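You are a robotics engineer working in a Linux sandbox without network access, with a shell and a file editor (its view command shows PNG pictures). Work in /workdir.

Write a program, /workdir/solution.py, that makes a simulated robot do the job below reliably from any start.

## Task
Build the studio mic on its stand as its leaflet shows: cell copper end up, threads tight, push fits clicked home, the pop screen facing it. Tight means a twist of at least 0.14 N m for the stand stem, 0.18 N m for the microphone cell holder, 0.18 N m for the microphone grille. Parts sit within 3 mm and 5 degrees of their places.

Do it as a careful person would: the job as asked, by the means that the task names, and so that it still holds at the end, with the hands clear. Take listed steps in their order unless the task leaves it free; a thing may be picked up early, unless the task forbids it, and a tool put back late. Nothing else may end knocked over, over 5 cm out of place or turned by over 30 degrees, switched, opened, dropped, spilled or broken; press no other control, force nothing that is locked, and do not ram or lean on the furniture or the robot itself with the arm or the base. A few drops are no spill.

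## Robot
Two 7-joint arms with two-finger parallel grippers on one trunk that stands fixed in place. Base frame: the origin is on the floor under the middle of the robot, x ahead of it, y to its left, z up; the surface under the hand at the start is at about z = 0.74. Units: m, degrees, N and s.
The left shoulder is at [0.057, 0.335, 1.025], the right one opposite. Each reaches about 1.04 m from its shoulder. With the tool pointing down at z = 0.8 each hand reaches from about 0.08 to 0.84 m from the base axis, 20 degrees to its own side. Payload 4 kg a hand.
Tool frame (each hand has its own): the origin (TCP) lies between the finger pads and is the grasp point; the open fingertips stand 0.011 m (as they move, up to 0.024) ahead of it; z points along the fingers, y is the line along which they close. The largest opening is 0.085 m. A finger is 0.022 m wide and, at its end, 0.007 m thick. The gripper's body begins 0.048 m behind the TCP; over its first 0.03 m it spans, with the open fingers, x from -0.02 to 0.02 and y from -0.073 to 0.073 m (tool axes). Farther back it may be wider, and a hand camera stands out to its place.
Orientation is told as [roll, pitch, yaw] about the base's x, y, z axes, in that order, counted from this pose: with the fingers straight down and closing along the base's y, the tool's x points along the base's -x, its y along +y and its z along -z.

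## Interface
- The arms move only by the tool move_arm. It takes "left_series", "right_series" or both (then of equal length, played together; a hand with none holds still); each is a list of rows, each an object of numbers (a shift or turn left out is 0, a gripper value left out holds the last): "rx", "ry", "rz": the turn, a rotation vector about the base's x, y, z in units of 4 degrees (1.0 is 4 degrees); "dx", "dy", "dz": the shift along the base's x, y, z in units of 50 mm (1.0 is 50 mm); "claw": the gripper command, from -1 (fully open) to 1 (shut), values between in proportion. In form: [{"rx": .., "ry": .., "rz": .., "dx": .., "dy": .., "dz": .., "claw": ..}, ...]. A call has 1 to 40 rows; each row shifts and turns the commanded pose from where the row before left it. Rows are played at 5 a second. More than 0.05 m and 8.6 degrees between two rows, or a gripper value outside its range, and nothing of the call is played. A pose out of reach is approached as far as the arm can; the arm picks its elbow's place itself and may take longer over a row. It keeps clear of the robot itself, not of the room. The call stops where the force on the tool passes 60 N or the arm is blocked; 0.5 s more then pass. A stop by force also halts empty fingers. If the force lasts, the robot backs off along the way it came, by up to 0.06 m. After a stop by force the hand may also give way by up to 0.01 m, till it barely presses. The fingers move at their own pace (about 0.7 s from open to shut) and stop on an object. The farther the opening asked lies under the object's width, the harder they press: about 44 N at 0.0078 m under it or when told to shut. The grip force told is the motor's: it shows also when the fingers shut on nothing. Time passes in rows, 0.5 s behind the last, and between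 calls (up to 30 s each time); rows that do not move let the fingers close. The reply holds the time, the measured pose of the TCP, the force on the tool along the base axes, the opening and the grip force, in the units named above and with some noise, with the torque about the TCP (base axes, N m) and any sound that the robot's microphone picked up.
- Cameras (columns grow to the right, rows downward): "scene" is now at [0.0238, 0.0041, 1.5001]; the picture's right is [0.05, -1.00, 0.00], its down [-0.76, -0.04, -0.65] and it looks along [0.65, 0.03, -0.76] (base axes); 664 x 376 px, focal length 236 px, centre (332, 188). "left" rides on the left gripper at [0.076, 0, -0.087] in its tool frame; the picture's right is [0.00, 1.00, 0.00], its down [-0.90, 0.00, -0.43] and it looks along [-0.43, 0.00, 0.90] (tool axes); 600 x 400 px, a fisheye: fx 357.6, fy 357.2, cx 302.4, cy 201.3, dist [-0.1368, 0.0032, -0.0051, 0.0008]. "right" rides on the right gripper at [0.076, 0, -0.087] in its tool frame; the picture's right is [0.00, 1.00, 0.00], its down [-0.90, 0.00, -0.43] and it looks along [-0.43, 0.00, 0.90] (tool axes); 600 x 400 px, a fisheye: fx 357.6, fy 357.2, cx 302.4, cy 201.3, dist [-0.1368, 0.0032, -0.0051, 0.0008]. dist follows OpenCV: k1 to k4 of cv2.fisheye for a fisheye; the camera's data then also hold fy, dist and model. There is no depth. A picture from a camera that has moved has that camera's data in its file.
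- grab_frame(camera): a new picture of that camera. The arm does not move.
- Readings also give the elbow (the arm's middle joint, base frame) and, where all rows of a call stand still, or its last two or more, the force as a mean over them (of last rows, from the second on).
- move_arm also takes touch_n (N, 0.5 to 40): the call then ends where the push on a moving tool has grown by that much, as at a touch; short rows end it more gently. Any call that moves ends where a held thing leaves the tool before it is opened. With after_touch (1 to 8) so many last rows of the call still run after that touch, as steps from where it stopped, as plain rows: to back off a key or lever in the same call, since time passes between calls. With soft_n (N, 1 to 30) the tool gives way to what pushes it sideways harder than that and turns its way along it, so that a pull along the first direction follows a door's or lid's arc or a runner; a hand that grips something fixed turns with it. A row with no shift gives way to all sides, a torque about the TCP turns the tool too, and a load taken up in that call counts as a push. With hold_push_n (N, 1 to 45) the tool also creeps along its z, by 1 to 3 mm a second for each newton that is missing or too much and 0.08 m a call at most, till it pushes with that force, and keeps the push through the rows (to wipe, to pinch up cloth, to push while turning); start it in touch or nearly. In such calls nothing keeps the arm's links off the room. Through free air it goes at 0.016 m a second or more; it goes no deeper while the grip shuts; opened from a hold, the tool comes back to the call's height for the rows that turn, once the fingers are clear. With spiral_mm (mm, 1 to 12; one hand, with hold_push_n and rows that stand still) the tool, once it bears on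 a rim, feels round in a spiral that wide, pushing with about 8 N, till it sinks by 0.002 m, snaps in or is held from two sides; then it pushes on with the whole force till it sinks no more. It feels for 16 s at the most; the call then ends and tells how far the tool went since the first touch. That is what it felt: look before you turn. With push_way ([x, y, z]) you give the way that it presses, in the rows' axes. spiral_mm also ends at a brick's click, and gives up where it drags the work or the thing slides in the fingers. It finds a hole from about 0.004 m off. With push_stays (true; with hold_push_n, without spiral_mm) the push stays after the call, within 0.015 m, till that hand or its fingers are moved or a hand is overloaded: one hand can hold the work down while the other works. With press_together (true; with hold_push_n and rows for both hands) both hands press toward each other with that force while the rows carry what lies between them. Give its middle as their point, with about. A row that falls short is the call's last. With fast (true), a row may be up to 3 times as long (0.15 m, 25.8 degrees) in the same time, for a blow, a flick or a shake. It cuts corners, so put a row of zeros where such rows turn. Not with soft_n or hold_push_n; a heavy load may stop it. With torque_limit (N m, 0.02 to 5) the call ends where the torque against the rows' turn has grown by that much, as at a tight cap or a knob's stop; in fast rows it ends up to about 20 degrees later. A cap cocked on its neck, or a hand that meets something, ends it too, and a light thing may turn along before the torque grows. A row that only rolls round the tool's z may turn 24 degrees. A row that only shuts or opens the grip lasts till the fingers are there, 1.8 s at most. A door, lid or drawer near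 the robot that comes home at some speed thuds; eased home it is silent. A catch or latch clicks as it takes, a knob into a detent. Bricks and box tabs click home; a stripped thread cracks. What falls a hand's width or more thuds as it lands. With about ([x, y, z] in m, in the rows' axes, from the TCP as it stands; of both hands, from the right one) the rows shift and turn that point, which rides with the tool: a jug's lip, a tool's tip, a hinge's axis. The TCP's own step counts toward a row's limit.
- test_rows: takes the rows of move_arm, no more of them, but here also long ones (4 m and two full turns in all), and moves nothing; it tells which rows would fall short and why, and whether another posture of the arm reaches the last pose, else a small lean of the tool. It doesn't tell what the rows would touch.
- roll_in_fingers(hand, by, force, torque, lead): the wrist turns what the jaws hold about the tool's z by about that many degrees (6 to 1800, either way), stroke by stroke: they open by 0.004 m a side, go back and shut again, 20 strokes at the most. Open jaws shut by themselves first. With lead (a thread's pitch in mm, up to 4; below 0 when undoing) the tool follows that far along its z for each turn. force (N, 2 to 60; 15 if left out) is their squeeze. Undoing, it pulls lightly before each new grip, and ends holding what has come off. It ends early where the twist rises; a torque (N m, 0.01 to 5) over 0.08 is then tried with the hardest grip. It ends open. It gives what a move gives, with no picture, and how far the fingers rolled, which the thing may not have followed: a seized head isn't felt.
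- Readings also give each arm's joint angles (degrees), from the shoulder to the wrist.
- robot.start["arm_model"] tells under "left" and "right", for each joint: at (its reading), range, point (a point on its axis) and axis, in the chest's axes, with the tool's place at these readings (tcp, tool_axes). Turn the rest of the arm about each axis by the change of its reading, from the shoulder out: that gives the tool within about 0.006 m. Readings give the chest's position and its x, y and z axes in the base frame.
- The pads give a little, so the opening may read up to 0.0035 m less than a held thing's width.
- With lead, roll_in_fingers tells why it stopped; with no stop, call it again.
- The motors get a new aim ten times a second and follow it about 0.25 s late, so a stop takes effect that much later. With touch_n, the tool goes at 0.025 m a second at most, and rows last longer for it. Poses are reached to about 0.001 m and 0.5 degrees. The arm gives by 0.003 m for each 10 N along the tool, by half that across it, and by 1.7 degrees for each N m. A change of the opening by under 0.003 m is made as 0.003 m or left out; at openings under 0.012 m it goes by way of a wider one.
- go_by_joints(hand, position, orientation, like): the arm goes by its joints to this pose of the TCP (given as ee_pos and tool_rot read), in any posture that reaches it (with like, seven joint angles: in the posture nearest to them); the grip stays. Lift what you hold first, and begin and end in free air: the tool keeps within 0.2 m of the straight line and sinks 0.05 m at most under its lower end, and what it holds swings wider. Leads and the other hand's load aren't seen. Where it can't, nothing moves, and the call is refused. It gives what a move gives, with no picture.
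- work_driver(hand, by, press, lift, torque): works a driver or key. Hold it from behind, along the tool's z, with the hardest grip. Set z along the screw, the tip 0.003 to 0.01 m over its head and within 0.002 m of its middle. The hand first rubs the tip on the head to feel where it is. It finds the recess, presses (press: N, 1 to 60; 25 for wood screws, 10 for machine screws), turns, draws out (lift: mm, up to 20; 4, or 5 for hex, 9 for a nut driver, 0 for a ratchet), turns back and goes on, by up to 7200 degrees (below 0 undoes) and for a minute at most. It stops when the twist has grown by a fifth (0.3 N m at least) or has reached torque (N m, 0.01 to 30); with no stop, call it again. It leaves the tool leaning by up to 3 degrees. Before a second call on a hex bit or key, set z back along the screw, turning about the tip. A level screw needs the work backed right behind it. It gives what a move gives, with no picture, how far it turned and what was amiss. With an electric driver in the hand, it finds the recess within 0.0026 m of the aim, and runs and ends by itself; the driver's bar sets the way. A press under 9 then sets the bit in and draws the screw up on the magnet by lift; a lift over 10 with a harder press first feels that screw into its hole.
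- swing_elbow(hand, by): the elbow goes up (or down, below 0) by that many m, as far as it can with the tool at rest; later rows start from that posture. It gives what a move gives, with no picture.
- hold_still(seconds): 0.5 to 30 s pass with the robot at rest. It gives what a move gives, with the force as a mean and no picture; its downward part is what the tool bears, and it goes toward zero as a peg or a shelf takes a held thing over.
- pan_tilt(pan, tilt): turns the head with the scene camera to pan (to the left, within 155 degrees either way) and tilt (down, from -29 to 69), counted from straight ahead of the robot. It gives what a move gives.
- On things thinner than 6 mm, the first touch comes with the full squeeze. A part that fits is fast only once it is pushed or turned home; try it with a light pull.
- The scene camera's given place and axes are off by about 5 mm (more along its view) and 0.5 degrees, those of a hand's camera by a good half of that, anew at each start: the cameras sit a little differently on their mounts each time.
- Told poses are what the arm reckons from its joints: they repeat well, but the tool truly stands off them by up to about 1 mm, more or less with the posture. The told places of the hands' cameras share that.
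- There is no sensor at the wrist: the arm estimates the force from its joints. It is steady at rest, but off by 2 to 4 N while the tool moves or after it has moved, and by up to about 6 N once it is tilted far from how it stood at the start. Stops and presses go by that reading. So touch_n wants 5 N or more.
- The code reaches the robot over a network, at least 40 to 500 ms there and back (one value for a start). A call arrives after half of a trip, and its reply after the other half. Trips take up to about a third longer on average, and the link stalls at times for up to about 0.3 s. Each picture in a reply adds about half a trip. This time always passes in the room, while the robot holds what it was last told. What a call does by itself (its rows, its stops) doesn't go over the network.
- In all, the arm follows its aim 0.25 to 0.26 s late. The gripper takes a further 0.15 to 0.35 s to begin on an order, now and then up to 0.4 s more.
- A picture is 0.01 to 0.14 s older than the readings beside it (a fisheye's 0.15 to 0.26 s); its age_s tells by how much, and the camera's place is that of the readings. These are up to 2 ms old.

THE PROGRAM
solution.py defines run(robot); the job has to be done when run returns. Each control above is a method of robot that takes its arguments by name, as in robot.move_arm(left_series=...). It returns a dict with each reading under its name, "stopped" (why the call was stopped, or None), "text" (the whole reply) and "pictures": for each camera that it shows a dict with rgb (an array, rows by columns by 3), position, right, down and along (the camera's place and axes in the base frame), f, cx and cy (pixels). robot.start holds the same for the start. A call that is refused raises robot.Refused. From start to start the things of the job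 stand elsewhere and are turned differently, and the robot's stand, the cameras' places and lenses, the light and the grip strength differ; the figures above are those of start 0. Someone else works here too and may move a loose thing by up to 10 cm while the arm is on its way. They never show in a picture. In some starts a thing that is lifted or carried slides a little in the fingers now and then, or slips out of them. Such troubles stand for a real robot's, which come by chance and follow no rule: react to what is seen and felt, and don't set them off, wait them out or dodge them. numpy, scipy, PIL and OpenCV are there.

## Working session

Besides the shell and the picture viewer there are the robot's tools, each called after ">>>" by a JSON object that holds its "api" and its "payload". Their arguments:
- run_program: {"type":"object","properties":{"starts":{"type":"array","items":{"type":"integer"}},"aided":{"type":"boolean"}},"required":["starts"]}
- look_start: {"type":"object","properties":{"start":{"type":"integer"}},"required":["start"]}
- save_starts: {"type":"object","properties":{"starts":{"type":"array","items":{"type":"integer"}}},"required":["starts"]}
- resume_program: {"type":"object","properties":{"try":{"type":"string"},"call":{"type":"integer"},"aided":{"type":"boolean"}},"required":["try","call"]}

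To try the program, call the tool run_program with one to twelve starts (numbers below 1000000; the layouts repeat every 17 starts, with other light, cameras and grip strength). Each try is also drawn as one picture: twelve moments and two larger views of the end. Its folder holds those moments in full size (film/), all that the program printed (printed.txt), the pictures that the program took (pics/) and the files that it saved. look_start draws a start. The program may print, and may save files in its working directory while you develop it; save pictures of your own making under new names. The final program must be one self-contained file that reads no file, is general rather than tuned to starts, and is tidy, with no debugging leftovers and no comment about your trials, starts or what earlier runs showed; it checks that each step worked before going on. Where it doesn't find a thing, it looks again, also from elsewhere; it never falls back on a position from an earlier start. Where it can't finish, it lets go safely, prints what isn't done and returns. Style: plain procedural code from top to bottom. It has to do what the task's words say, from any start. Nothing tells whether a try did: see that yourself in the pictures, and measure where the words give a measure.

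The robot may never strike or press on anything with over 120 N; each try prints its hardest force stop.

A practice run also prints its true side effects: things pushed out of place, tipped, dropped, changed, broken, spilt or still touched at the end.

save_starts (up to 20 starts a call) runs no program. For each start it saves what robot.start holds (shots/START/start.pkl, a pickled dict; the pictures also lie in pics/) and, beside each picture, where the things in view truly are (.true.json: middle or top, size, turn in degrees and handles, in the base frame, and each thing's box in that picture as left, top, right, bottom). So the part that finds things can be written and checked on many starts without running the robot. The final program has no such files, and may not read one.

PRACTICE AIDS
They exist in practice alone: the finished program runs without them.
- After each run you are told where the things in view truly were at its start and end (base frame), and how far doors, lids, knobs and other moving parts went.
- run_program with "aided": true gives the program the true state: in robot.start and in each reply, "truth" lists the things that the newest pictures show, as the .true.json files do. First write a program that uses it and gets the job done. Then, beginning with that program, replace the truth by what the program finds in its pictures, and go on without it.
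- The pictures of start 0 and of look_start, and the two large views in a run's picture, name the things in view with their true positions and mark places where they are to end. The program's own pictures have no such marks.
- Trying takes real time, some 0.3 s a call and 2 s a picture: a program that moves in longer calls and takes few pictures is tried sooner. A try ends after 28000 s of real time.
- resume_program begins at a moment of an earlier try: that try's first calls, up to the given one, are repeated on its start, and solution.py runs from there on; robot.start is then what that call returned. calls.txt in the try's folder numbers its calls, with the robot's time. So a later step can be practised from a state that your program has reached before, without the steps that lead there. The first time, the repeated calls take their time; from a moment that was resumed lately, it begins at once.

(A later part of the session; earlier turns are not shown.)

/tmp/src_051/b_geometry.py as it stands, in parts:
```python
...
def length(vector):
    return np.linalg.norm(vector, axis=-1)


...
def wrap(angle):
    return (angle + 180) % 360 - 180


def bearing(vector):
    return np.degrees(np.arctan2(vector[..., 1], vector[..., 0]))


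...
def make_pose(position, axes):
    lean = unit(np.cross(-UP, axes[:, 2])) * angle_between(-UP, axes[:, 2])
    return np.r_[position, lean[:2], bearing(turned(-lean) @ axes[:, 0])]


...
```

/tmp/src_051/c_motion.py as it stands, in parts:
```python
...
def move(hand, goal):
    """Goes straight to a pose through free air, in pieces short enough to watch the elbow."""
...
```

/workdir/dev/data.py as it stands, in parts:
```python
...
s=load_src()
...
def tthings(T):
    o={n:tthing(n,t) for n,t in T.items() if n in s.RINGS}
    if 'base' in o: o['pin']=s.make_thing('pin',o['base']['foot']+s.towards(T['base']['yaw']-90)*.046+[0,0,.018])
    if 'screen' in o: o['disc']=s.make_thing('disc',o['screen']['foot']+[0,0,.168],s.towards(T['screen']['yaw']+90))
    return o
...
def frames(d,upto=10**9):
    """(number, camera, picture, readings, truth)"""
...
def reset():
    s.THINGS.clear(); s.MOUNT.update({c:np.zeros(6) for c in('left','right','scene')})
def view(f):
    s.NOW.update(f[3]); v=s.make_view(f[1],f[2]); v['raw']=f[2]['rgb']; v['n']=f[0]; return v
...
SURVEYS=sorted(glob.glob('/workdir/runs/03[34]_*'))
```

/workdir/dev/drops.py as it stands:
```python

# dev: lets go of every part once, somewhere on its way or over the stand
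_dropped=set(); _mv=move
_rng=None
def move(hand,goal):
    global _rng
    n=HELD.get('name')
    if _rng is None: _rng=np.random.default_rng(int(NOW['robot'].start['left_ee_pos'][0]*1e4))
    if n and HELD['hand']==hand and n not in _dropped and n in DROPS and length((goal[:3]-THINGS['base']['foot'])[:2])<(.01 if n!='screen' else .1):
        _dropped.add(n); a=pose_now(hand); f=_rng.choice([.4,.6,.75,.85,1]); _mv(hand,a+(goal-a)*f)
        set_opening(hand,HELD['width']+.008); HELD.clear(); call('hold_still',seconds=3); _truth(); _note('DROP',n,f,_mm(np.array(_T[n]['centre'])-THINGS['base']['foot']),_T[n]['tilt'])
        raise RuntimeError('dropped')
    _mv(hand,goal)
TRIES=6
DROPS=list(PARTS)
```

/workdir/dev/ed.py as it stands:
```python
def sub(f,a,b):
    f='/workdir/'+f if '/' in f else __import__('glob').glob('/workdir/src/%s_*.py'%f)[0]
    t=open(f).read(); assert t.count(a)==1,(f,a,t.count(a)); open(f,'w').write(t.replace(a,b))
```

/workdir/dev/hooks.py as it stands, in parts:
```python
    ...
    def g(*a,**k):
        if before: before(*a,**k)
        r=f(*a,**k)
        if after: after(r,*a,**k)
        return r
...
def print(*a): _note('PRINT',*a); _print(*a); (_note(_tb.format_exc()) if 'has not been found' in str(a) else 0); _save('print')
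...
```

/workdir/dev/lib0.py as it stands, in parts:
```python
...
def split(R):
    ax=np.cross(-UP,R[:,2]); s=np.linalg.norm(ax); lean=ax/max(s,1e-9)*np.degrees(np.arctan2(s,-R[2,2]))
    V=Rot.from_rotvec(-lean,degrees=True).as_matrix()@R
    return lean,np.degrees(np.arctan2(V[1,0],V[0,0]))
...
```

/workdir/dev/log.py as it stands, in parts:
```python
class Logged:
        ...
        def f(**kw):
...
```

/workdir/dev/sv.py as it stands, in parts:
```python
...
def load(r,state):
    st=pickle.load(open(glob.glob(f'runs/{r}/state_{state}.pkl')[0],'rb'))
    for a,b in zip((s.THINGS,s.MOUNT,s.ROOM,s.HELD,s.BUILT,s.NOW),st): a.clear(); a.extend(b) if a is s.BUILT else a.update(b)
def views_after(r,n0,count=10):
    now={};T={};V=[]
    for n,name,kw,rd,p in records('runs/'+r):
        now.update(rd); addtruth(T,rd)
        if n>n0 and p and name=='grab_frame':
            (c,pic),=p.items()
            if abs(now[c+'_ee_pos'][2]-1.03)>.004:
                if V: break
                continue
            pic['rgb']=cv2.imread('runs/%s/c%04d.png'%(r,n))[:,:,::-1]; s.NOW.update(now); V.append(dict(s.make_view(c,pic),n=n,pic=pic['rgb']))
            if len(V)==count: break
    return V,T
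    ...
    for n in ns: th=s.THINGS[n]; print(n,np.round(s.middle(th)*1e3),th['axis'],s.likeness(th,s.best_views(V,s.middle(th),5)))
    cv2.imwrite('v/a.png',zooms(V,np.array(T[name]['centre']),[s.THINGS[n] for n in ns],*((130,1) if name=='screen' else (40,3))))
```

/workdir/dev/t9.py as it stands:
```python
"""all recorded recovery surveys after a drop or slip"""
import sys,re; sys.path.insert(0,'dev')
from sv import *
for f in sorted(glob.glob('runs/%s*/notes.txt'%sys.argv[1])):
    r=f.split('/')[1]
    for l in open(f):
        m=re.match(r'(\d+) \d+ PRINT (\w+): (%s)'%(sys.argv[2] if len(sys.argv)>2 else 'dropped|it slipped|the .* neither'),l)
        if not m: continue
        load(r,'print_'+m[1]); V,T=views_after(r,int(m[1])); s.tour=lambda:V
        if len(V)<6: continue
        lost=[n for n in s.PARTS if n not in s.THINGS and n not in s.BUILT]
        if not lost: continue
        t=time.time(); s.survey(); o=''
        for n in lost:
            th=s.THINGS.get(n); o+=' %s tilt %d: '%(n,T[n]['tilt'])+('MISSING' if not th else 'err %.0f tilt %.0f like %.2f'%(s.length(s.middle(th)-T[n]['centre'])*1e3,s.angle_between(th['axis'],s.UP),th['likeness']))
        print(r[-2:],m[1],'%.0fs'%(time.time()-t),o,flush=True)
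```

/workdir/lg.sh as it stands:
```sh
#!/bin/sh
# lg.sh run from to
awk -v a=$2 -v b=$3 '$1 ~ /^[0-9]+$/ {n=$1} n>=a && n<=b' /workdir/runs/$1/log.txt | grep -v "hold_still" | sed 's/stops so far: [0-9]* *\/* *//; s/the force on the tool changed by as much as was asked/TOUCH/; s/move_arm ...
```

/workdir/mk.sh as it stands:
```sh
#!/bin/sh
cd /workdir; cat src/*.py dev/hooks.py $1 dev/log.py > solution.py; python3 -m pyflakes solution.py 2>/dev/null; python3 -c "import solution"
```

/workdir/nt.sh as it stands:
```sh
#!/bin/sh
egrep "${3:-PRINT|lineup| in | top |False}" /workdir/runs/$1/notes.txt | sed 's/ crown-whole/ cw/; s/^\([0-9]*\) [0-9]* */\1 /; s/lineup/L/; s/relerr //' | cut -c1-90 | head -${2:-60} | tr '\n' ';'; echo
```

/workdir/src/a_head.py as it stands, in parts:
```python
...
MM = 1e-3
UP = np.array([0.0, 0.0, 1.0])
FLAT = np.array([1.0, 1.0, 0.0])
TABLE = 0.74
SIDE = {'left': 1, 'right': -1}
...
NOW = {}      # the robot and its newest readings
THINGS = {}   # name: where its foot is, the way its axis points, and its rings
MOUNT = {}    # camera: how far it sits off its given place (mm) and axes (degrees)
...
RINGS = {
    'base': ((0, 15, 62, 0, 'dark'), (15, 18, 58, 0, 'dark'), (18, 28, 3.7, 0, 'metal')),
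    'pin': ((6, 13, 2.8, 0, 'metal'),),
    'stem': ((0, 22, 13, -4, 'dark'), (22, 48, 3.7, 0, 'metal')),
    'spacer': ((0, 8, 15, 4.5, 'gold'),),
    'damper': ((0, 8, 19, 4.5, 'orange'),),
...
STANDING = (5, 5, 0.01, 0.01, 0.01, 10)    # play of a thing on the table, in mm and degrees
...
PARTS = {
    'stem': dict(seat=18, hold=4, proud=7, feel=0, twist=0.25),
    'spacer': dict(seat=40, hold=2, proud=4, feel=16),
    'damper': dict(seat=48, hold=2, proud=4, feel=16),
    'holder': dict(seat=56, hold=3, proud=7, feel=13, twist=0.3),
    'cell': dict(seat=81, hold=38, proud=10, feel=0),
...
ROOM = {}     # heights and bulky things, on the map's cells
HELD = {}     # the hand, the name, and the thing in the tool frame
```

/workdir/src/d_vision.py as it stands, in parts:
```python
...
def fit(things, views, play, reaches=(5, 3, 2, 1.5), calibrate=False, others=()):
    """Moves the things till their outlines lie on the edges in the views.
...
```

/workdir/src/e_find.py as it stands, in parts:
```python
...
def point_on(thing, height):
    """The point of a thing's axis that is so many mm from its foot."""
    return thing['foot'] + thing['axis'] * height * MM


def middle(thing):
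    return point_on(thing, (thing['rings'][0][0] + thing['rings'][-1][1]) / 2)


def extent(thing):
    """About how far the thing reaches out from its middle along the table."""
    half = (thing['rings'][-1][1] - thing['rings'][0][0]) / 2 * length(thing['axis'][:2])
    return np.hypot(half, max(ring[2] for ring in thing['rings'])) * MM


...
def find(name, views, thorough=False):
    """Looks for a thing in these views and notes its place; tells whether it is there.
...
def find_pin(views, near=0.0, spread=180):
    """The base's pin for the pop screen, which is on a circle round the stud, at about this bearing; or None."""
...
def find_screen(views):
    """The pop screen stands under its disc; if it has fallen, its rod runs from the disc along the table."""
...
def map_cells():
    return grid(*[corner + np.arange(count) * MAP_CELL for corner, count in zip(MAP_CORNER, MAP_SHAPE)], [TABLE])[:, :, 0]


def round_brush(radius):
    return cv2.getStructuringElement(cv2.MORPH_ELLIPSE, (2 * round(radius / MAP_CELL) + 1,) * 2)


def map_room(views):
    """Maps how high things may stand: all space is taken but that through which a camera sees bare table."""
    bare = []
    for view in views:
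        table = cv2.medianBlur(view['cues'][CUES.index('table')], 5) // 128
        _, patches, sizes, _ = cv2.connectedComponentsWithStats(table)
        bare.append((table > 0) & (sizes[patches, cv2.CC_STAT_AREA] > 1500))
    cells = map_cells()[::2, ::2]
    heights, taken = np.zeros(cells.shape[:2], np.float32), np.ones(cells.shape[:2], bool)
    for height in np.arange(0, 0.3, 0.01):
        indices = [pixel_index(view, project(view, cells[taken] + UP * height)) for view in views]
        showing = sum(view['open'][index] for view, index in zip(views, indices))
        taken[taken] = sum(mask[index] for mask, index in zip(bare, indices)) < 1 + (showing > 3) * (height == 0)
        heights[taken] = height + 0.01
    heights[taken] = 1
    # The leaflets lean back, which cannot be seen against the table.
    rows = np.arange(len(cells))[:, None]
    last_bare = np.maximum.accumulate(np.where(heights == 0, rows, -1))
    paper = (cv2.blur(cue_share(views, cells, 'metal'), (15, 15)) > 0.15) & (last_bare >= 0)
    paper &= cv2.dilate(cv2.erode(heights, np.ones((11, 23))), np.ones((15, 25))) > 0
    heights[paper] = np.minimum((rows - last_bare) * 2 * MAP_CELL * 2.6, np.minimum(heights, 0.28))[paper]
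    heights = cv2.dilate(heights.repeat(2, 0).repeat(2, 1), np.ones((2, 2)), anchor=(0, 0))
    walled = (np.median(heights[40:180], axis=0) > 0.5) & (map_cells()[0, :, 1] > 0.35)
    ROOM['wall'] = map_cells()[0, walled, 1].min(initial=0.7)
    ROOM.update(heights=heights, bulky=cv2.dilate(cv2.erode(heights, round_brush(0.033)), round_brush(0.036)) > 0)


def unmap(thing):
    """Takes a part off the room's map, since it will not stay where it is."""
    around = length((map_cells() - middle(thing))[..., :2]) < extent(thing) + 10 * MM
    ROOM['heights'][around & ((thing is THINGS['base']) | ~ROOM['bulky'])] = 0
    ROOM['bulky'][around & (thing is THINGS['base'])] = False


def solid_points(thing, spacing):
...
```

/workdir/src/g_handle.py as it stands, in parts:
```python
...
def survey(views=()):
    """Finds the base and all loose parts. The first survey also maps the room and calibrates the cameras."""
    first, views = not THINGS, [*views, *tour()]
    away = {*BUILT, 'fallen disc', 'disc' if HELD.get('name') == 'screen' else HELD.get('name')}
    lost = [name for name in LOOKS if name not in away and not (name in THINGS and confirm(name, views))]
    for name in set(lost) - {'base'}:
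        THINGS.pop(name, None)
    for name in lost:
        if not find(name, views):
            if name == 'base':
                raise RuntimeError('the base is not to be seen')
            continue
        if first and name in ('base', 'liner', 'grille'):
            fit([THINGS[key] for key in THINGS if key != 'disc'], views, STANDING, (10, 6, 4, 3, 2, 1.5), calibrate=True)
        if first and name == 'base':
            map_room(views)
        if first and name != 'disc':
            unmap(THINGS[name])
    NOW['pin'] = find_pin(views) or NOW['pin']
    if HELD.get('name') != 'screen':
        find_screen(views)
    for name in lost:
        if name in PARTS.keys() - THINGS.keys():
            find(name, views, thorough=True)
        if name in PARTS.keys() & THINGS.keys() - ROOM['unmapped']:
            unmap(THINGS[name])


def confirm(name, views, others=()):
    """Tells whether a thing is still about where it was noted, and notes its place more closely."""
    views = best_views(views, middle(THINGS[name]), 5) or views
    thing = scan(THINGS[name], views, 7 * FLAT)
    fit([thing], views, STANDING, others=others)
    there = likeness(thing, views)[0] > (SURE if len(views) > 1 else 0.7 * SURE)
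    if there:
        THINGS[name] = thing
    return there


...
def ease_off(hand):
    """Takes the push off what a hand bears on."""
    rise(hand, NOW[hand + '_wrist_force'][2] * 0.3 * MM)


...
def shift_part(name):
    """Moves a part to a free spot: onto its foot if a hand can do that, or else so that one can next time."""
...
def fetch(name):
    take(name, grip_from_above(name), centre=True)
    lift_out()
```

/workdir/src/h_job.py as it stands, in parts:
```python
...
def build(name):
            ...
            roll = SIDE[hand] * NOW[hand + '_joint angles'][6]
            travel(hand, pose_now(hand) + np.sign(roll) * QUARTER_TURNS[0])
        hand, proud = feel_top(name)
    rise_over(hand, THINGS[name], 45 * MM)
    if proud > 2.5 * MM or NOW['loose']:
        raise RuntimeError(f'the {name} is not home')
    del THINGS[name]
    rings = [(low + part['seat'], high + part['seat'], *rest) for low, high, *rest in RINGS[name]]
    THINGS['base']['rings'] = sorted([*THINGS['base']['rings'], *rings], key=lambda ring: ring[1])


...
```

```bash
cd /workdir && PYTHONPATH=dev python3 - <<'E'
from ed import sub
t=open('src/g_handle.py').read()
a=t.index("    for name in lost:\n        if not find(name, views):"); b=t.index('def confirm(')
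t=t[:a]+'''    for name in lost:
        if not find(name, views) and name == 'base':
            raise RuntimeError('the base is not to be seen')
        if first and name in ('base', 'liner', 'grille'):
            fit([THINGS[key] for key in THINGS if key != 'disc'], views, STANDING, (10, 6, 4, 3, 2, 1.5), calibrate=True)
        if first and name == 'base':
            map_room(views)
            unmap('base')
    NOW['pin'] = find_pin(views) or NOW['pin']
    if HELD.get('name') != 'screen':
        find_screen(views)
    for name in lost:
        if name in PARTS and (name in THINGS or find(name, views, thorough=True)) and name in ROOM['mapped']:
            unmap(name)


'''+t[b:]
open('src/g_handle.py','w').write(t)
sub('e','''def unmap(thing):
    """Takes a part off the room's map, since it will not stay where it is."""
    around = length((map_cells() - middle(thing))[..., :2]) < extent(thing) + 10 * MM
    ROOM['heights'][around & ((thing is THINGS['base']) | ~ROOM['bulky'])] = 0
    ROOM['bulky'][around & (thing is THINGS['base'])] = False
''','''def unmap(name):
    """Takes the base or a part off the room's map, since it will not stay where it is."""
    around = length((map_cells() - middle(THINGS[name])) * FLAT) < extent(THINGS[name]) + 10 * MM
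    ROOM['bulky'][around & (name == 'base')] = False
    ROOM['heights'][around & ~ROOM['bulky']] = 0
    ROOM['mapped'].discard(name)
''')
sub('e',"    ROOM.update(heights=heights, bulky=cv2.dilate(cv2.erode(heights, round_brush(0.033)), round_brush(0.036)) > 0)",
"    ROOM['bulky'] = cv2.dilate(cv2.erode(heights, round_brush(0.033)), round_brush(0.036)) > 0\n    ROOM.update(heights=heights, mapped=set(PARTS))")
sub('h',"    THINGS['base']['rings'] = sorted([*THINGS['base']['rings'], *rings], key=lambda ring: ring[1])","    THINGS['base']['rings'] = RINGS['base'] = sorted([*RINGS['base'], *rings], key=lambda ring: ring[1])")
E
cat > dev/t4.py <<'E'
from data import *
import time,itertools
for d in (SURVEYS if len(sys.argv)<2 else SURVEYS[int(sys.argv[1])::2]):
    reset(); F=list(frames(d)); t=time.time(); V=[view(f) for f in F if f[1]!='scene']; T=tthings(F[-1][4]); o=[d[-2:]]
    s.MOUNT.pop('scene'); s.tour=lambda:V; s.survey()
    for n in 'base damper ring preamp sleeve liner disc holder stem spacer capsule grille cell'.split():
        if n not in s.THINGS: o.append(n+' MISSING'); continue
        b=s.THINGS[n]
        e=s.length(s.middle(b)-s.middle(T[n]))*1e3
        o.append('%s %.0f'%(n[:3],b['likeness']*100)+(' ERR%.0f'%e if e>3 else '')+(' POST' if abs(b['axis'][2]-T[n]['axis'][2])>.1 else ''))
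    p=s.NOW['pin']; v=p['foot']-s.THINGS['base']['foot']; o.append('pin %.2f %.1f'%(p['likeness'],s.wrap(s.bearing(v)-s.bearing(T['pin']['foot']-T['base']['foot']))))
    print(*o,'%.0fs'%(time.time()-t),flush=True)
E
(cd dev; timeout 550 python3 t4.py 0 > /tmp/o1 & timeout 550 python3 t4.py 1 > /tmp/o2; wait); cat /tmp/o1 /tmp/o2
```

```text
34 bas 76 dam 88 rin 84 pre 64 sle 67 lin 89 dis 82 hol 74 ste 86 spa 82 cap 81 gri 84 cel 69 pin 0.66 -0.4 19s
36 bas 71 dam 86 rin 82 pre 68 sle 81 lin 86 dis 76 ERR4 hol 78 ste 86 spa 88 cap 76 gri 81 cel 65 pin 0.67 0.5 21s
38 bas 69 dam 84 rin 79 pre 69 sle 83 lin 92 dis 86 hol 81 ste 83 spa 85 cap 78 gri 79 cel 69 pin 0.64 1.0 20s
40 bas 70 dam 91 rin 82 pre 67 sle 84 lin 91 dis 76 hol 77 ste 84 spa 81 cap 79 gri 84 cel 69 pin 0.69 -0.7 19s
42 bas 65 dam 87 rin 80 pre 67 sle 84 lin 86 dis 91 hol 78 ste 81 spa 80 cap 76 gri 80 cel 71 pin 0.72 -0.1 21s
48 bas 74 dam 90 rin 83 pre 69 sle 87 lin 92 dis 86 hol 76 ste 83 spa 84 cap 79 gri 82 cel 71 pin 0.68 1.2 19s
35 bas 79 dam 88 rin 81 pre 74 sle 87 lin 93 dis 89 hol 71 ste 79 spa 82 cap 69 gri 78 cel 68 pin 0.64 -0.5 27s
37 bas 82 dam 90 rin 82 pre 65 sle 91 lin 91 dis 88 hol 78 ste 85 spa 87 cap 74 gri 83 cel 69 pin 0.64 0.5 19s
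39 bas 74 dam 82 rin 86 pre 69 sle 84 lin 91 dis 65 ERR7 hol 77 ste 81 spa 87 cap 74 gri 81 cel 66 pin 0.72 -0.0 21s
41 bas 69 dam 88 rin 78 pre 74 sle 84 lin 92 dis 89 hol 76 ste 85 spa 83 cap 83 gri 80 cel 69 pin 0.71 0.1 19s
45 bas 72 dam 89 rin 82 pre 69 sle 87 lin 90 dis 93 hol 78 ste 83 spa 85 cap 75 gri 81 cel 63 pin 0.69 -0.2 19s
49 bas 66 dam 90 rin 79 pre 64 sle 86 lin 91 dis 90 hol 77 ste 87 spa 83 cap 71 gri 82 cel 74 pin 0.69 0.3 15s
```

```bash
cd /workdir && cat rs.sh ex.sh; python3 - <<'E'
t=open('dev/sv.py').read()
t=t.replace("def views_after","    s.ROOM.setdefault('mapped',set()); s.RINGS['base']=s.THINGS['base']['rings']\ndef views_after")
open('dev/sv.py','w').write(t)
E
(python3 dev/t9.py 051_start[67][38] > /tmp/o1 &  python3 dev/t9.py 051_start[78][92] > /tmp/o2; wait); cat /tmp/o1 /tmp/o2 | cut -d' ' -f1,2,5- | tr '\n' ';'
```

```text
#!/bin/sh
# rs.sh run step : builds a solution that goes on from the saved state
cd /workdir; f=$(ls runs/$1/state_$2.pkl runs/$1/state_$2_*.pkl 2>/dev/null| head -1); echo $f
cat > /tmp/resume.py <<F

_ps,_done=persist,['survey']
def begin(robot):
    for a,b in zip((THINGS,MOUNT,ROOM,HELD,BUILT,NOW),_pk.load(open('/workdir/$f','rb'))): a.extend(b) if a is BUILT else a.update(b)
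    NOW.update(robot.start,robot=robot); _done.extend(BUILT+['base']*bool(BUILT))
    if 'print' in '$f': recover()
def persist(n): return n in _done or _ps(n)
F
./mk.sh /tmp/resume.py
#!/bin/sh
# ex.sh run state file : builds a solution that loads the state and runs experiment() of the file
cd /workdir; f=$(ls runs/$1/state_$2.pkl runs/$1/state_$2_*.pkl 2>/dev/null| head -1)
cat $3 > /tmp/resume.py
cat >> /tmp/resume.py <<F

def run(robot):
    for a,b in zip((THINGS,MOUNT,ROOM,HELD,BUILT,NOW),_pk.load(open('/workdir/$f','rb'))): a.extend(b) if a is BUILT else a.update(b)
    NOW.update(robot.start,robot=robot); experiment()
F
./mk.sh /tmp/resume.py
68 128 stem tilt 0: err 2 tilt 0 like 0.78;68 230 spacer tilt 1: err 108 tilt 0 like 0.87;68 419 damper tilt 0: err 1 tilt 0 like 0.85;68 560 holder tilt 104: err 1 tilt 104 like 0.80;68 626 holder tilt 104: err 1 tilt 104 like 0.74;68 772 cell tilt 0: err 1 tilt 0 like 0.64;68 820 cell tilt 0: err 1 tilt 0 like 0.64;68 876 cell tilt 0: err 1 tilt 0 like 0.65;68 927 cell tilt 0: err 1 tilt 0 like 0.63;68 983 cell tilt 0: err 1 tilt 0 like 0.64;68 1040 cell tilt 0: err 1 tilt 0 like 0.65;73 179 stem tilt 0: err 1 tilt 0 like 0.82;79 154 stem tilt 0: err 1 tilt 0 like 0.70;79 207 stem tilt 0: err 2 tilt 0 like 0.72;79 261 stem tilt 0: err 2 tilt 0 like 0.72;79 318 stem tilt 0: err 1 tilt 0 like 0.73 cell tilt 0: err 2 tilt 0 like 0.61;79 374 stem tilt 0: err 1 tilt 0 like 0.72;82 169 stem tilt 0: err 0 tilt 0 like 0.93;82 240 stem tilt 0: err 0 tilt 0 like 0.89;82 349 spacer tilt 0: err 1 tilt 0 like 0.84;82 447 damper tilt 0: err 1 tilt 0 like 0.83;82 578 holder tilt 104: err 1 tilt 104 like 0.81;82 754 cell tilt 58: err 1 tilt 58 like 0.66;82 803 cell tilt 58: err 1 tilt 59 like 0.66;82 857 cell tilt 58: err 1 tilt 59 like 0.68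;82 911 cell tilt 58: err 1 tilt 58 like 0.66;82 968 cell tilt 58: err 1 tilt 58 like 0.70;
```

```bash
cd /workdir && sed -i "s/    NOW.update(robot.start,robot=robot); /    ROOM.setdefault('mapped',set()); RINGS['base']=THINGS['base']['rings']\n    NOW.update(robot.start,robot=robot); /" rs.sh ex.sh; cat > dev/t10.py <<'E'
"""plans grips in recorded awkward states"""
import sys,os; sys.path.insert(0,'dev')
from sv import *
class Stop(Exception): pass
def take(name,g,**k): raise Stop('take %s %s %s open %.0f cost %.1f'%(name,g['hand'],np.round(g['pose']*[1e3,1e3,1e3,1,1,1]),(g['opening']-g['width'])*1e3,g['cost']))
s.take=take
for r,n,name in (('051_start68','772','cell'),('051_start82','754','cell'),('051_start79','154','stem'),('051_start73','179','stem'),('051_start68','560','holder')):
    f='/tmp/st_%s_%s.pkl'%(r,n); G=(s.THINGS,s.MOUNT,s.ROOM,s.HELD,s.NOW)
    if not os.path.exists(f):
        load(r,'print_'+n); V,T=views_after(r,int(n)); s.tour=lambda:V; s.survey(); pickle.dump(G,open(f,'wb'))
    for a,b in zip(G,pickle.load(open(f,'rb'))): a.clear(); a.update(b)
    t=time.time()
    try: s.fetch(name)
    except Exception as e: print(r,name,np.round(s.THINGS[name]['foot']*1e3),s.THINGS[name]['axis'],repr(e),'%.0fs'%(time.time()-t))
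E
python3 dev/t10.py; python3 dev/sv.py 051_start82 print_754 cell
```

```text
051_start68 cell [596. 207. 740.] [ 0. -0.  1.] Stop('take cell left [596. 207. 802.   0.  -0. -10.] open 18 cost 2.5') 0s
051_start82 cell [541. -43. 747.] [0.65 0.55 0.53] RuntimeError('no hand gets at the cell') 0s
051_start79 stem [564.   4. 758.] [ 0. -0.  1.] Stop('take stem left [564.   4. 786.   0.  -0. -30.] open 18 cost 1.9') 0s
051_start73 stem [594.  36. 764.] [-0.  0.  1.] Stop('take stem left [594.  36. 791.   0.  -0. -30.] open 18 cost 2.0') 0s
051_start68 holder [506. -45. 765.] [-0.25 -0.94 -0.24] Stop('take holder right [ 503.  -71.  774.   52.    5. -109.] open 8 cost 5.2') 2s
10 27s [0.557, -0.03, 0.759] 58 81.0
cell [556. -30. 760.] [0.65 0.55 0.53] [0.72]
```

View /workdir/v/a.png

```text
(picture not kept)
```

```bash
cd /workdir && PYTHONPATH=dev python3 - <<'E'
from ed import sub
sub('f','''    axis, floor = thing['axis'], max(solid_points(thing, 4)[:, 2].min(), TABLE)
''','''    axis, floors = thing['axis'], {max(solid_points(thing, 4)[:, 2].min(), TABLE): 0}
    if name != 'base' and length(middle(thing) - THINGS['base']['foot']) < 0.1:
        floors.setdefault(TABLE + PLATE, 3)
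''')
sub('f','''            for spare, hand in itertools.product((18 * MM, 8 * MM), SIDE):''','''            for spare, floor, hand in itertools.product((18 * MM, 8 * MM), floors, SIDE):''')
sub('f','''                    options.append(dict(hand=hand, pose=make_pose(position + UP * lift, axes), width=width,
                                        opening=width + spare, cost=cost + 4 * abs(y[2]) + (spare < 10 * MM)))''','''                    options.append(dict(hand=hand, pose=make_pose(position + UP * lift, axes), width=width, opening=width + spare,
                                        cost=cost + floors[floor] + 4 * abs(y[2]) + (spare < 10 * MM)))''')
sub('a','''PIN_CIRCLE = 46 * MM
''','''PLATE = 18 * MM
PIN_CIRCLE = 46 * MM
''')
sub('e',"yield site + UP * MM * (144 if name == 'disc' else 18 * on_base)","yield site + UP * (144 * MM if name == 'disc' else PLATE * on_base)")
sub('e',"centre, best = point_on(base, PARTS['screen']['seat']), {'likeness': 0}","centre, best = base['foot'] + UP * PLATE, {'likeness': 0}")
sub('g','''def shift_part(name):
    """Moves a part to a free spot: onto its foot if a hand can do that, or else so that one can next time."""''','''def shift_part(name, crowded=True):
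    """Moves a part to a free spot: onto its foot if a hand can do that, or else so that one can next time.

    Where no hand gets at it, a part that crowds it is moved instead.
    """''')
sub('g','''            return
    raise RuntimeError(f'no hand gets at the {name}')
''','''            return
    gaps = {other: length(middle(THINGS[other]) - middle(thing)) for other in THINGS.keys() & PARTS.keys() - {name, 'screen'}}
    if not crowded or min(gaps.values(), default=1) > 0.08:
        raise RuntimeError(f'no hand gets at the {name}')
    shift_part(min(gaps, key=gaps.get), crowded=False)
''')
sub('h','''        if hand in NOW['haven']:
            move(hand, NOW['haven'].pop(hand))''','''        if hand in NOW['haven']:
            ease_off(hand)
            move(hand, NOW['haven'].pop(hand))''')
E
python3 dev/t10.py
```

```text
051_start68 cell [596. 207. 740.] [ 0. -0.  1.] Stop('take cell left [596. 207. 802.   0.  -0. -10.] open 18 cost 2.5') 0s
051_start82 cell [541. -43. 747.] [0.65 0.55 0.53] Stop('take cell right [563. -27. 787.   4.   8.  46.] open 18 cost 6.2') 2s
051_start79 stem [564.   4. 758.] [ 0. -0.  1.] Stop('take stem left [564.   4. 786.   0.  -0. -30.] open 18 cost 1.9') 0s
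051_start73 stem [594.  36. 764.] [-0.  0.  1.] Stop('take stem left [594.  36. 791.   0.  -0. -30.] open 18 cost 2.0') 0s
051_start68 holder [506. -45. 765.] [-0.25 -0.94 -0.24] Stop('take holder right [ 503.  -71.  774.   52.    5. -109.] open 8 cost 5.2') 2s
```

```bash
cd /workdir && cp -r src /tmp/src_052 && ./mk.sh dev/drops.py && rm -rf runs/04[5-9]_* && df -h . | tail -1
```

```text
/dev/vda        252G  7.7G   74G  10% /
```

>>> {"api": "run_program", "payload": {"starts": [85,90,87,99], "aided": true}}

```text
start 85: the program ran to its end; ended at 763 s after 475 calls; force stops 0; side effects: none; picture: runs/052_start85/film.png
truly, at the start (base frame, m): microphone stand base middle [0.561, 0.104, 0.755], turned -88.0 degrees; brass spacer middle [0.689, 0.064, 0.744], turned 156.0 degrees; orange rubber damper middle [0.748, 0.077, 0.744], turned -108.0 degrees; copper-topped cell middle [0.664, 0.394, 0.765], turned 29.0 degrees; red trim ring middle [0.655, 0.254, 0.744], turned 38.0 degrees; yellow foam liner middle [0.584, 0.227, 0.754], turned 160.0 degrees; stand stem middle [0.519, -0.021, 0.753], turned 119.0 degrees; microphone cell holder middle [0.861, 0.36, 0.761], turned 172.0 degrees; blue microphone sleeve middle [0.696, -0.053, 0.773], turned -95.0 degrees; microphone preamplifier middle [0.674, 0.165, 0.759], turned -3.0 degrees; microphone capsule middle [0.455, -0.078, 0.751], turned -41.0 degrees; microphone grille middle [0.614, -0.149, 0.763], turned -72.0 degrees; pop screen middle [0.776, 0.31, 0.855], turned -94.0 degrees
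truly, at the end (base frame, m): microphone stand base middle [0.548, 0.082, 0.755], turned -88.0 degrees; brass spacer middle [0.689, 0.064, 0.744], turned 156.0 degrees; orange rubber damper middle [0.748, 0.077, 0.744], turned -108.0 degrees; copper-topped cell middle [0.664, 0.394, 0.765], turned 29.0 degrees; red trim ring middle [0.655, 0.254, 0.744], turned 38.0 degrees; yellow foam liner middle [0.584, 0.227, 0.754], turned 160.0 degrees; stand stem middle [0.505, 0.053, 0.767], turned -47.0 degrees; microphone cell holder middle [0.861, 0.36, 0.761], turned 172.0 degrees; blue microphone sleeve middle [0.696, -0.053, 0.773], turned -95.0 degrees; microphone preamplifier middle [0.674, 0.165, 0.759], turned -3.0 degrees; microphone capsule middle [0.455, -0.078, 0.751], turned -41.0 degrees; microphone grille middle [0.614, -0.149, 0.763], turned -72.0 degrees; pop screen middle [0.776, 0.31, 0.855], turned -94.0 degrees; valve guard middle [0.645, -0.46, 0.881], turned -90.0 degrees; brass thumb nut middle [0.645, -0.363, 0.895], turned -90.0 degrees; brass thumb nut middle [0.645, -0.557, 0.895], turned -90.0 degrees
stem: dropped
stem: the hand met something on its way to the stem
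stem: the right hand fell short of its aim
stem: the hand met something on its way to the stem
stem: the hand met something on its way to the stem
stem: the right hand fell short of its aim
not fitted: stem, spacer, damper, holder, cell, sleeve, preamp, capsule, ring, liner, grille, screen

start 90: the program ran to its end; ended at 1661 s after 1049 calls; force stops 0; side effects: none; picture: runs/052_start90/film.png
truly, at the start (base frame, m): microphone stand base middle [0.647, 0.007, 0.755], turned -83.0 degrees; brass spacer middle [0.449, 0.089, 0.744], turned 121.0 degrees; orange rubber damper middle [0.489, 0.018, 0.744], turned -100.0 degrees; copper-topped cell middle [0.492, 0.05, 0.765], turned -71.0 degrees; red trim ring middle [0.472, 0.163, 0.744], turned -97.0 degrees; yellow foam liner middle [0.491, -0.049, 0.754], turned -35.0 degrees; stand stem middle [0.527, -0.143, 0.753], turned -132.0 degrees; microphone cell holder middle [0.602, 0.314, 0.761], turned -170.0 degrees; blue microphone sleeve middle [0.531, -0.273, 0.761], turned 39.0 degrees; microphone preamplifier middle [0.511, 0.271, 0.759], turned -10.0 degrees; microphone capsule middle [0.706, -0.093, 0.751], turned -78.0 degrees; microphone grille middle [0.408, -0.123, 0.763], turned -1.0 degrees; pop screen middle [0.69, 0.206, 0.855], turned -95.0 degrees; brass thumb nut middle [0.595, -0.463, 0.895], turned -90.0 degrees
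truly, at the end (base frame, m): microphone stand base middle [0.616, 0.001, 0.755], turned -79.0 degrees; brass spacer middle [0.617, 0.001, 0.784], turned 123.0 degrees; orange rubber damper middle [0.554, 0.008, 0.758], turned -71.0 degrees; copper-topped cell middle [0.492, 0.05, 0.765], turned -71.0 degrees; red trim ring middle [0.426, 0.2, 0.744], turned -108.0 degrees; yellow foam liner middle [0.491, -0.049, 0.754], turned -35.0 degrees; stand stem middle [0.616, 0.001, 0.782], turned -107.0 degrees; microphone cell holder middle [0.602, 0.314, 0.761], turned -170.0 degrees; blue microphone sleeve middle [0.531, -0.273, 0.761], turned 39.0 degrees; microphone preamplifier middle [0.511, 0.271, 0.759], turned -10.0 degrees; microphone capsule middle [0.706, -0.093, 0.751], turned -78.0 degrees; microphone grille middle [0.408, -0.123, 0.763], turned -1.0 degrees; pop screen middle [0.69, 0.206, 0.855], turned -95.0 degrees; brass thumb nut middle [0.595, -0.463, 0.895], turned -90.0 degrees; valve guard middle [0.595, -0.56, 0.881], turned -90.0 degrees; valve middle [0.595, -0.51, 0.828], turned -90.0 degrees
stem: dropped
stem: it slipped out of the fingers
stem: it slipped out of the fingers
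stem: the stem could not be stood up
spacer: dropped
damper: dropped
damper: no hand gets at the damper
damper: no hand gets at the damper
damper: no hand gets at the damper
damper: no hand gets at the damper
damper: no hand gets at the damper
not fitted: damper, holder, cell, sleeve, preamp, capsule, ring, liner, grille, screen

start 87: the program ran to its end; ended at 1081 s after 639 calls; force stops 0; side effects: none; picture: runs/052_start87/film.png
truly, at the start (base frame, m): microphone stand base middle [0.624, 0.016, 0.755], turned -90.0 degrees; brass spacer middle [0.461, -0.047, 0.744], turned -5.0 degrees; orange rubber damper middle [0.511, 0.143, 0.744], turned -3.0 degrees; copper-topped cell middle [0.432, 0.187, 0.765], turned -107.0 degrees; red trim ring middle [0.623, 0.149, 0.744], turned 6.0 degrees; yellow foam liner middle [0.624, -0.13, 0.754], turned 5.0 degrees; stand stem middle [0.413, -0.232, 0.753], turned -98.0 degrees; microphone cell holder middle [0.522, 0.007, 0.761], turned -90.0 degrees; blue microphone sleeve middle [0.532, -0.225, 0.761], turned -164.0 degrees; microphone preamplifier middle [0.606, 0.274, 0.759], turned 96.0 degrees; microphone capsule middle [0.675, -0.118, 0.751], turned -68.0 degrees; microphone grille middle [0.654, -0.228, 0.763], turned 65.0 degrees; pop screen middle [0.702, 0.251, 0.855], turned -84.0 degrees; brass thumb nut middle [0.595, -0.463, 0.895], turned -90.0 degrees; peg board middle [0.705, 0.226, 0.754], turned -84.0 degrees
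truly, at the end (base frame, m): microphone stand base middle [0.602, 0.017, 0.755], turned -89.0 degrees; brass spacer middle [0.568, 0.002, 0.762], turned 12.0 degrees; orange rubber damper middle [0.511, 0.143, 0.744], turned -3.0 degrees; copper-topped cell middle [0.432, 0.187, 0.765], turned -107.0 degrees; red trim ring middle [0.623, 0.149, 0.744], turned 6.0 degrees; yellow foam liner middle [0.624, -0.13, 0.754], turned 5.0 degrees; stand stem middle [0.602, 0.017, 0.782], turned 69.0 degrees; microphone cell holder middle [0.397, -0.127, 0.77], turned 7.0 degrees; blue microphone sleeve middle [0.532, -0.225, 0.761], turned -164.0 degrees; microphone preamplifier middle [0.606, 0.274, 0.759], turned 96.0 degrees; microphone capsule middle [0.675, -0.118, 0.751], turned -68.0 degrees; microphone grille middle [0.654, -0.228, 0.763], turned 65.0 degrees; pop screen middle [0.702, 0.251, 0.855], turned -84.0 degrees; brass thumb nut middle [0.595, -0.463, 0.895], turned -90.0 degrees; valve guard middle [0.595, -0.56, 0.881], turned -90.0 degrees; valve middle [0.595, -0.51, 0.828], turned -90.0 degrees
stem: dropped
spacer: dropped
spacer: the fingers did not get hold of the spacer
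spacer: the fingers did not get hold of the spacer
spacer: the fingers did not get hold of the spacer
spacer: the fingers did not get hold of the spacer
spacer: the fingers did not get hold of the spacer
not fitted: spacer, damper, holder, cell, sleeve, preamp, capsule, ring, liner, grille, screen

start 99: the program ran to its end; ended at 4486 s after 2492 calls; force stops 0; side effects: none; picture: runs/052_start99/film.png
truly, at the start (base frame, m): microphone stand base middle [0.637, 0.02, 0.755], turned -90.0 degrees; brass spacer middle [0.682, -0.079, 0.744], turned -43.0 degrees; orange rubber damper middle [0.526, -0.092, 0.744], turned -84.0 degrees; copper-topped cell middle [0.753, -0.028, 0.765], turned 56.0 degrees; red trim ring middle [0.733, 0.208, 0.744], turned -174.0 degrees; yellow foam liner middle [0.567, -0.289, 0.754], turned 7.0 degrees; stand stem middle [0.684, -0.159, 0.753], turned 170.0 degrees; microphone cell holder middle [0.337, 0.087, 0.761], turned 1.0 degrees; blue microphone sleeve middle [0.564, -0.183, 0.761], turned 147.0 degrees; microphone preamplifier middle [0.466, 0.104, 0.759], turned -88.0 degrees; microphone capsule middle [0.522, 0.065, 0.751], turned -3.0 degrees; microphone grille middle [0.718, -0.259, 0.763], turned 84.0 degrees; pop screen middle [0.628, 0.213, 0.855], turned -120.0 degrees; peg board middle [0.616, 0.191, 0.754], turned -120.0 degrees; brass thumb nut middle [0.595, -0.463, 0.895], turned -90.0 degrees
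truly, at the end (base frame, m): microphone stand base middle [0.598, 0.024, 0.755], turned -90.0 degrees; stand stem middle [0.598, 0.024, 0.782], turned 163.0 degrees; microphone cell holder middle [0.598, 0.024, 0.826], turned -128.0 degrees; blue microphone sleeve middle [0.598, 0.024, 0.847], turned 6.0 degrees; microphone grille middle [0.598, 0.024, 0.918], turned 179.0 degrees; pop screen middle [0.541, 0.069, 0.843], turned 128.0 degrees; brass thumb nut middle [0.595, -0.463, 0.895], turned -90.0 degrees; valve guard middle [0.595, -0.56, 0.881], turned -90.0 degrees; valve middle [0.595, -0.51, 0.828], turned -90.0 degrees; valve middle [0.595, -0.56, 0.828], turned -90.0 degrees; brass thumb nut middle [0.595, -0.657, 0.895], turned -90.0 degrees; valve middle [0.595, -0.61, 0.828], turned -90.0 degrees; valve amplifier volume knob middle [0.55, -0.648, 0.767], turned to 0.0 degrees (shut -135.0, open 135.0); valve amplifier middle [0.627, -0.56, 0.82], turned -90.0 degrees
truly, parts that move: valve amplifier volume knob turns from -135 (shut) to 135 (open) degrees: 0 at the start, 0 to 0 on the way, 0 at the end
stem: it slipped out of the fingers
stem: dropped
spacer: dropped
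damper: dropped
holder: dropped
holder: the left hand fell short of its aim
cell: dropped
cell: the fingers did not get hold of the cell
the preamp sinks 4.7 mm into the sleeve
sleeve: dropped
the preamp sinks 5.7 mm into the sleeve
the preamp sinks 4.3 mm into the sleeve
preamp: dropped
capsule: dropped
ring: dropped
liner: dropped
liner: the liner could not be stood up
grille: dropped
grille: the grille does not come tight
screen: dropped
screen: the 'screen' has not been found
screen: the 'screen' has not been found
screen: the 'screen' has not been found
screen: the 'screen' has not been found
screen: the 'screen' has not been found
not fitted: screen
```

```bash
cd /workdir && ./nt.sh 052_start85 14; echo; ./nt.sh 052_start87 8; echo; grep -n PRINT runs/052_start8[57]/notes.txt runs/052_start90/notes.txt | cut -d: -f3- | cut -c1-50 | tr '\n' ';'; grep 'PRINT screen' runs/052_start99/notes.txt | head -2
```

```text
131 PRINT stem: dropped;185 PRINT stem: the hand met something on its way to the stem;251 PRINT stem: the right hand fell short of its aim;309 PRINT stem: the hand met something on its way to the stem;364 PRINT stem: the hand met something on its way to the stem;424 PRINT stem: the right hand fell short of its aim;475 PRINT not fitted: stem, spacer, damper, holder, cell, sleeve, preamp, capsule, ring, l;

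162 PRINT stem: dropped;233 L stem [2.0,0.9] cw [-0.0,0.0];239 in stem [-0.8,-0.6,23.0];247 top stem -1.2 ;272 PRINT spacer: dropped;332 PRINT spacer: the fingers did not get hold of the spacer;391 PRINT spacer: the fingers did not get hold of the spacer;458 PRINT spacer: the fingers did not get hold of the spacer;

131 228 PRINT stem: dropped;185 328 PRINT stem: the hand met something on its ;251 424 PRINT stem: the right hand fell short of i;309 509 PRINT stem: the hand met something on its ;364 591 PRINT stem: the hand met something on its ;424 686 PRINT stem: the right hand fell short of i;475 763 PRINT not fitted: stem, spacer, damper, ho;162 265 PRINT stem: dropped;272 566 PRINT spacer: dropped;332 657 PRINT spacer: the fingers did not get hold;391 736 PRINT spacer: the fingers did not get hold;458 833 PRINT spacer: the fingers did not get hold;525 927 PRINT spacer: the fingers did not get hold;588 1015 PRINT spacer: the fingers did not get hol;639 1081 PRINT not fitted: spacer, damper, holder,;125 207 PRINT stem: dropped;247 385 PRINT stem: it slipped out of the fingers;352 533 PRINT stem: it slipped out of the fingers;484 728 PRINT stem: the stem could not be stood up;643 1092 PRINT spacer: dropped;739 1231 PRINT damper: dropped;784 1296 PRINT damper: no hand gets at the damper;837 1373 PRINT damper: no hand gets at the damper;888 1443 PRINT damper: no hand gets at the damper;939 1511 PRINT damper: no hand gets at the damper;990 1579 PRINT damper: no hand gets at the damper;1049 1661 PRINT not fitted: damper, holder, cell, ;2183 3988 PRINT screen: dropped
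2226 4051 PRINT screen: the 'screen' has not been found
```

```bash
cd /workdir && sed -i "s#cv2.imwrite('v/a.png',zooms#cv2.imwrite('v/%s.png'%(sys.argv+['a'])[4],zooms#" dev/sv.py; (python3 dev/sv.py 052_start85 print_131 stem b1; python3 dev/sv.py 052_start87 print_272 spacer b2) > /tmp/o1 & (python3 dev/sv.py 052_start90 print_739 damper b3; python3 dev/sv.py 052_start99 print_2183 screen b4) > /tmp/o2; wait; cat /tmp/o1 /tmp/o2; python3 -c "
import cv2,numpy as np
cv2.imwrite('v/a.png',np.vstack([cv2.resize(cv2.imread('v/b%d.png'%i),(972,243)) for i in (1,2,3,4)]))"; ./lg.sh 052_start85 181 186 260; ./lg.sh 052_start87 321 333 200
```

```text
10 18s [0.508, 0.058, 0.768] 120 -56.0
stem [510.  58. 767.] [-0.84 -0.14 -0.53] [0.74]
10 2s [0.567, 0.0, 0.762] 0 15.0
spacer [568.   1. 762.] [-0. -0.  1.] [0.66]
10 9s [0.554, 0.008, 0.758] 53 -71.0
damper [ 603. -363.  782.] [0.92 0.02 0.38] [0.84]
10 11s [0.541, 0.069, 0.843] 0 128.0
disc [572. -10. 773.] [-0.54 -0.7   0.47] [0.66]
181 321.2 right=9 p[0.5123,0.0587,0.8666] r[0.1,11.9,-170.4] q[46,41,4,82,6,47,-37] ey-0.13 F[0.3,-0.2,-0.1] Mz0.19 w0.0441
183  grab_frame camera=right
#  confirm stem True 0.80 [0.6,-0.7,-0.5] tilt120.0
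184 324.4 right=1 p[0.5111,0.059,0.8669] r[0.0,12.0,-168.9] q[46,41,3,82,6,47,-36] ey-0.13 F[1.1,0.2,-1.0] Mz0.13 w0.0441
185 328.5 right=16 touch_n=10 p[0.511,0.0583,0.7942] r[-0.3,11.8,-168.9] q[46,47,4,86,6,37,-37] ey-0.11 F[0.1,1.2,1.8] Mz0.14 w0.0441 | stopped in row 16 (right hand): TOUCH
# PRINT stem: the hand met something on its way to the stem
186 329.4 left=1 p[0.3308,0.3096,1.0797] r[-0.3,0.0,140.2] q[36,-7,28,106,4,80,31] ey0.36 F[0.5,-2.1,0.1] Mz0.07 w0.048
321 635.3 swing_elbow hand=left by=0.1 p[0.3301,0.3092,1.08] r[-0.2,-0.3,140.3] q[21,-6,15,106,2,80,33] ey0.35 F[1.3,0.0,0.9] Mz-0.05 w0.0384 | left OOR: row 1
322 637.7 right=8 p[0.449,-0.2191,0.9708] r[0.0,-0.1,-159.9] q[25,17,13,100,-4,63,9] ey-0.28 F[-1.0,-1.1,0.8] Mz0.01 w0.048
323 640.7 right=8 p[0.5681,0.0004,0.865] r[-0.1,0.0,-160.0] q[37,49,9,65,-7,67,-8] ey-0.14 F[-0.8,0.3,1.1] Mz-0.03 w0.048
325  grab_frame camera=right
#  confirm spacer True 0.88 [0.8,0.2,0.0] tilt0.0
326 643.5 right=1 p[0.568,0.0005,0.8628] r[0.0,0.0,-159.9] q[37,49,9,65,-7,66,-8] ey-0.14 F[-0.7,0.1,0.9] Mz0.07 w0.048
327 647.3 right=16 touch_n=10 p[0.5677,0.0007,0.7842] r[0.0,-0.1,-160.4] q[37,55,8,69,-8,57,-8] ey-0.13 F[0.3,-0.4,2.2] Mz-0.01 w0.048
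328 648.1 right=1 p[0.5671,0.0002,0.7829] r[0.0,-0.2,-159.9] q[37,55,8,69,-8,57,-8] ey-0.13 F[-0.1,-0.4,1.1] Mz0.02 w0.048
329 648.9 right=1 p[0.568,0.0005,0.7839] r[0.0,0.0,-159.9] q[37,55,8,69,-8,57,-8] ey-0.13 F[0.1,-0.2,1.6] Mz0.01 w0.048
330 649.7 right=1 p[0.5679,0.0004,0.7838] r[0.0,-0.1,-159.9] q[37,55,8,69,-8,57,-8] ey-0.13 F[0.0,-0.2,1.8] Mz-0.01 w0.048
331 655.3 right=1 p[0.5669,0.0041,0.784] r[-0.2,0.0,-159.7] q[37,55,8,69,-8,57,-8] ey-0.13 F[0.0,4.6,1.8] Mz-0.07 w0.0344
332 657.3 right=1 p[0.5669,0.0041,0.784] r[-0.2,0.0,-159.7] q[37,55,8,69,-8,57,-8] ey-0.13 F[0.2,-0.3,1.6] Mz0.0 w0.0448
# PRINT spacer: the fingers did not get hold of the spacer
333 658.1 left=1 p[0.33,0.3093,1.08] r[-0.2,-0.3,140.3] q[21,-6,15,106,2,80,33] ey0.35 F[1.1,0.1,0.4] Mz0.01 w0.0384
```

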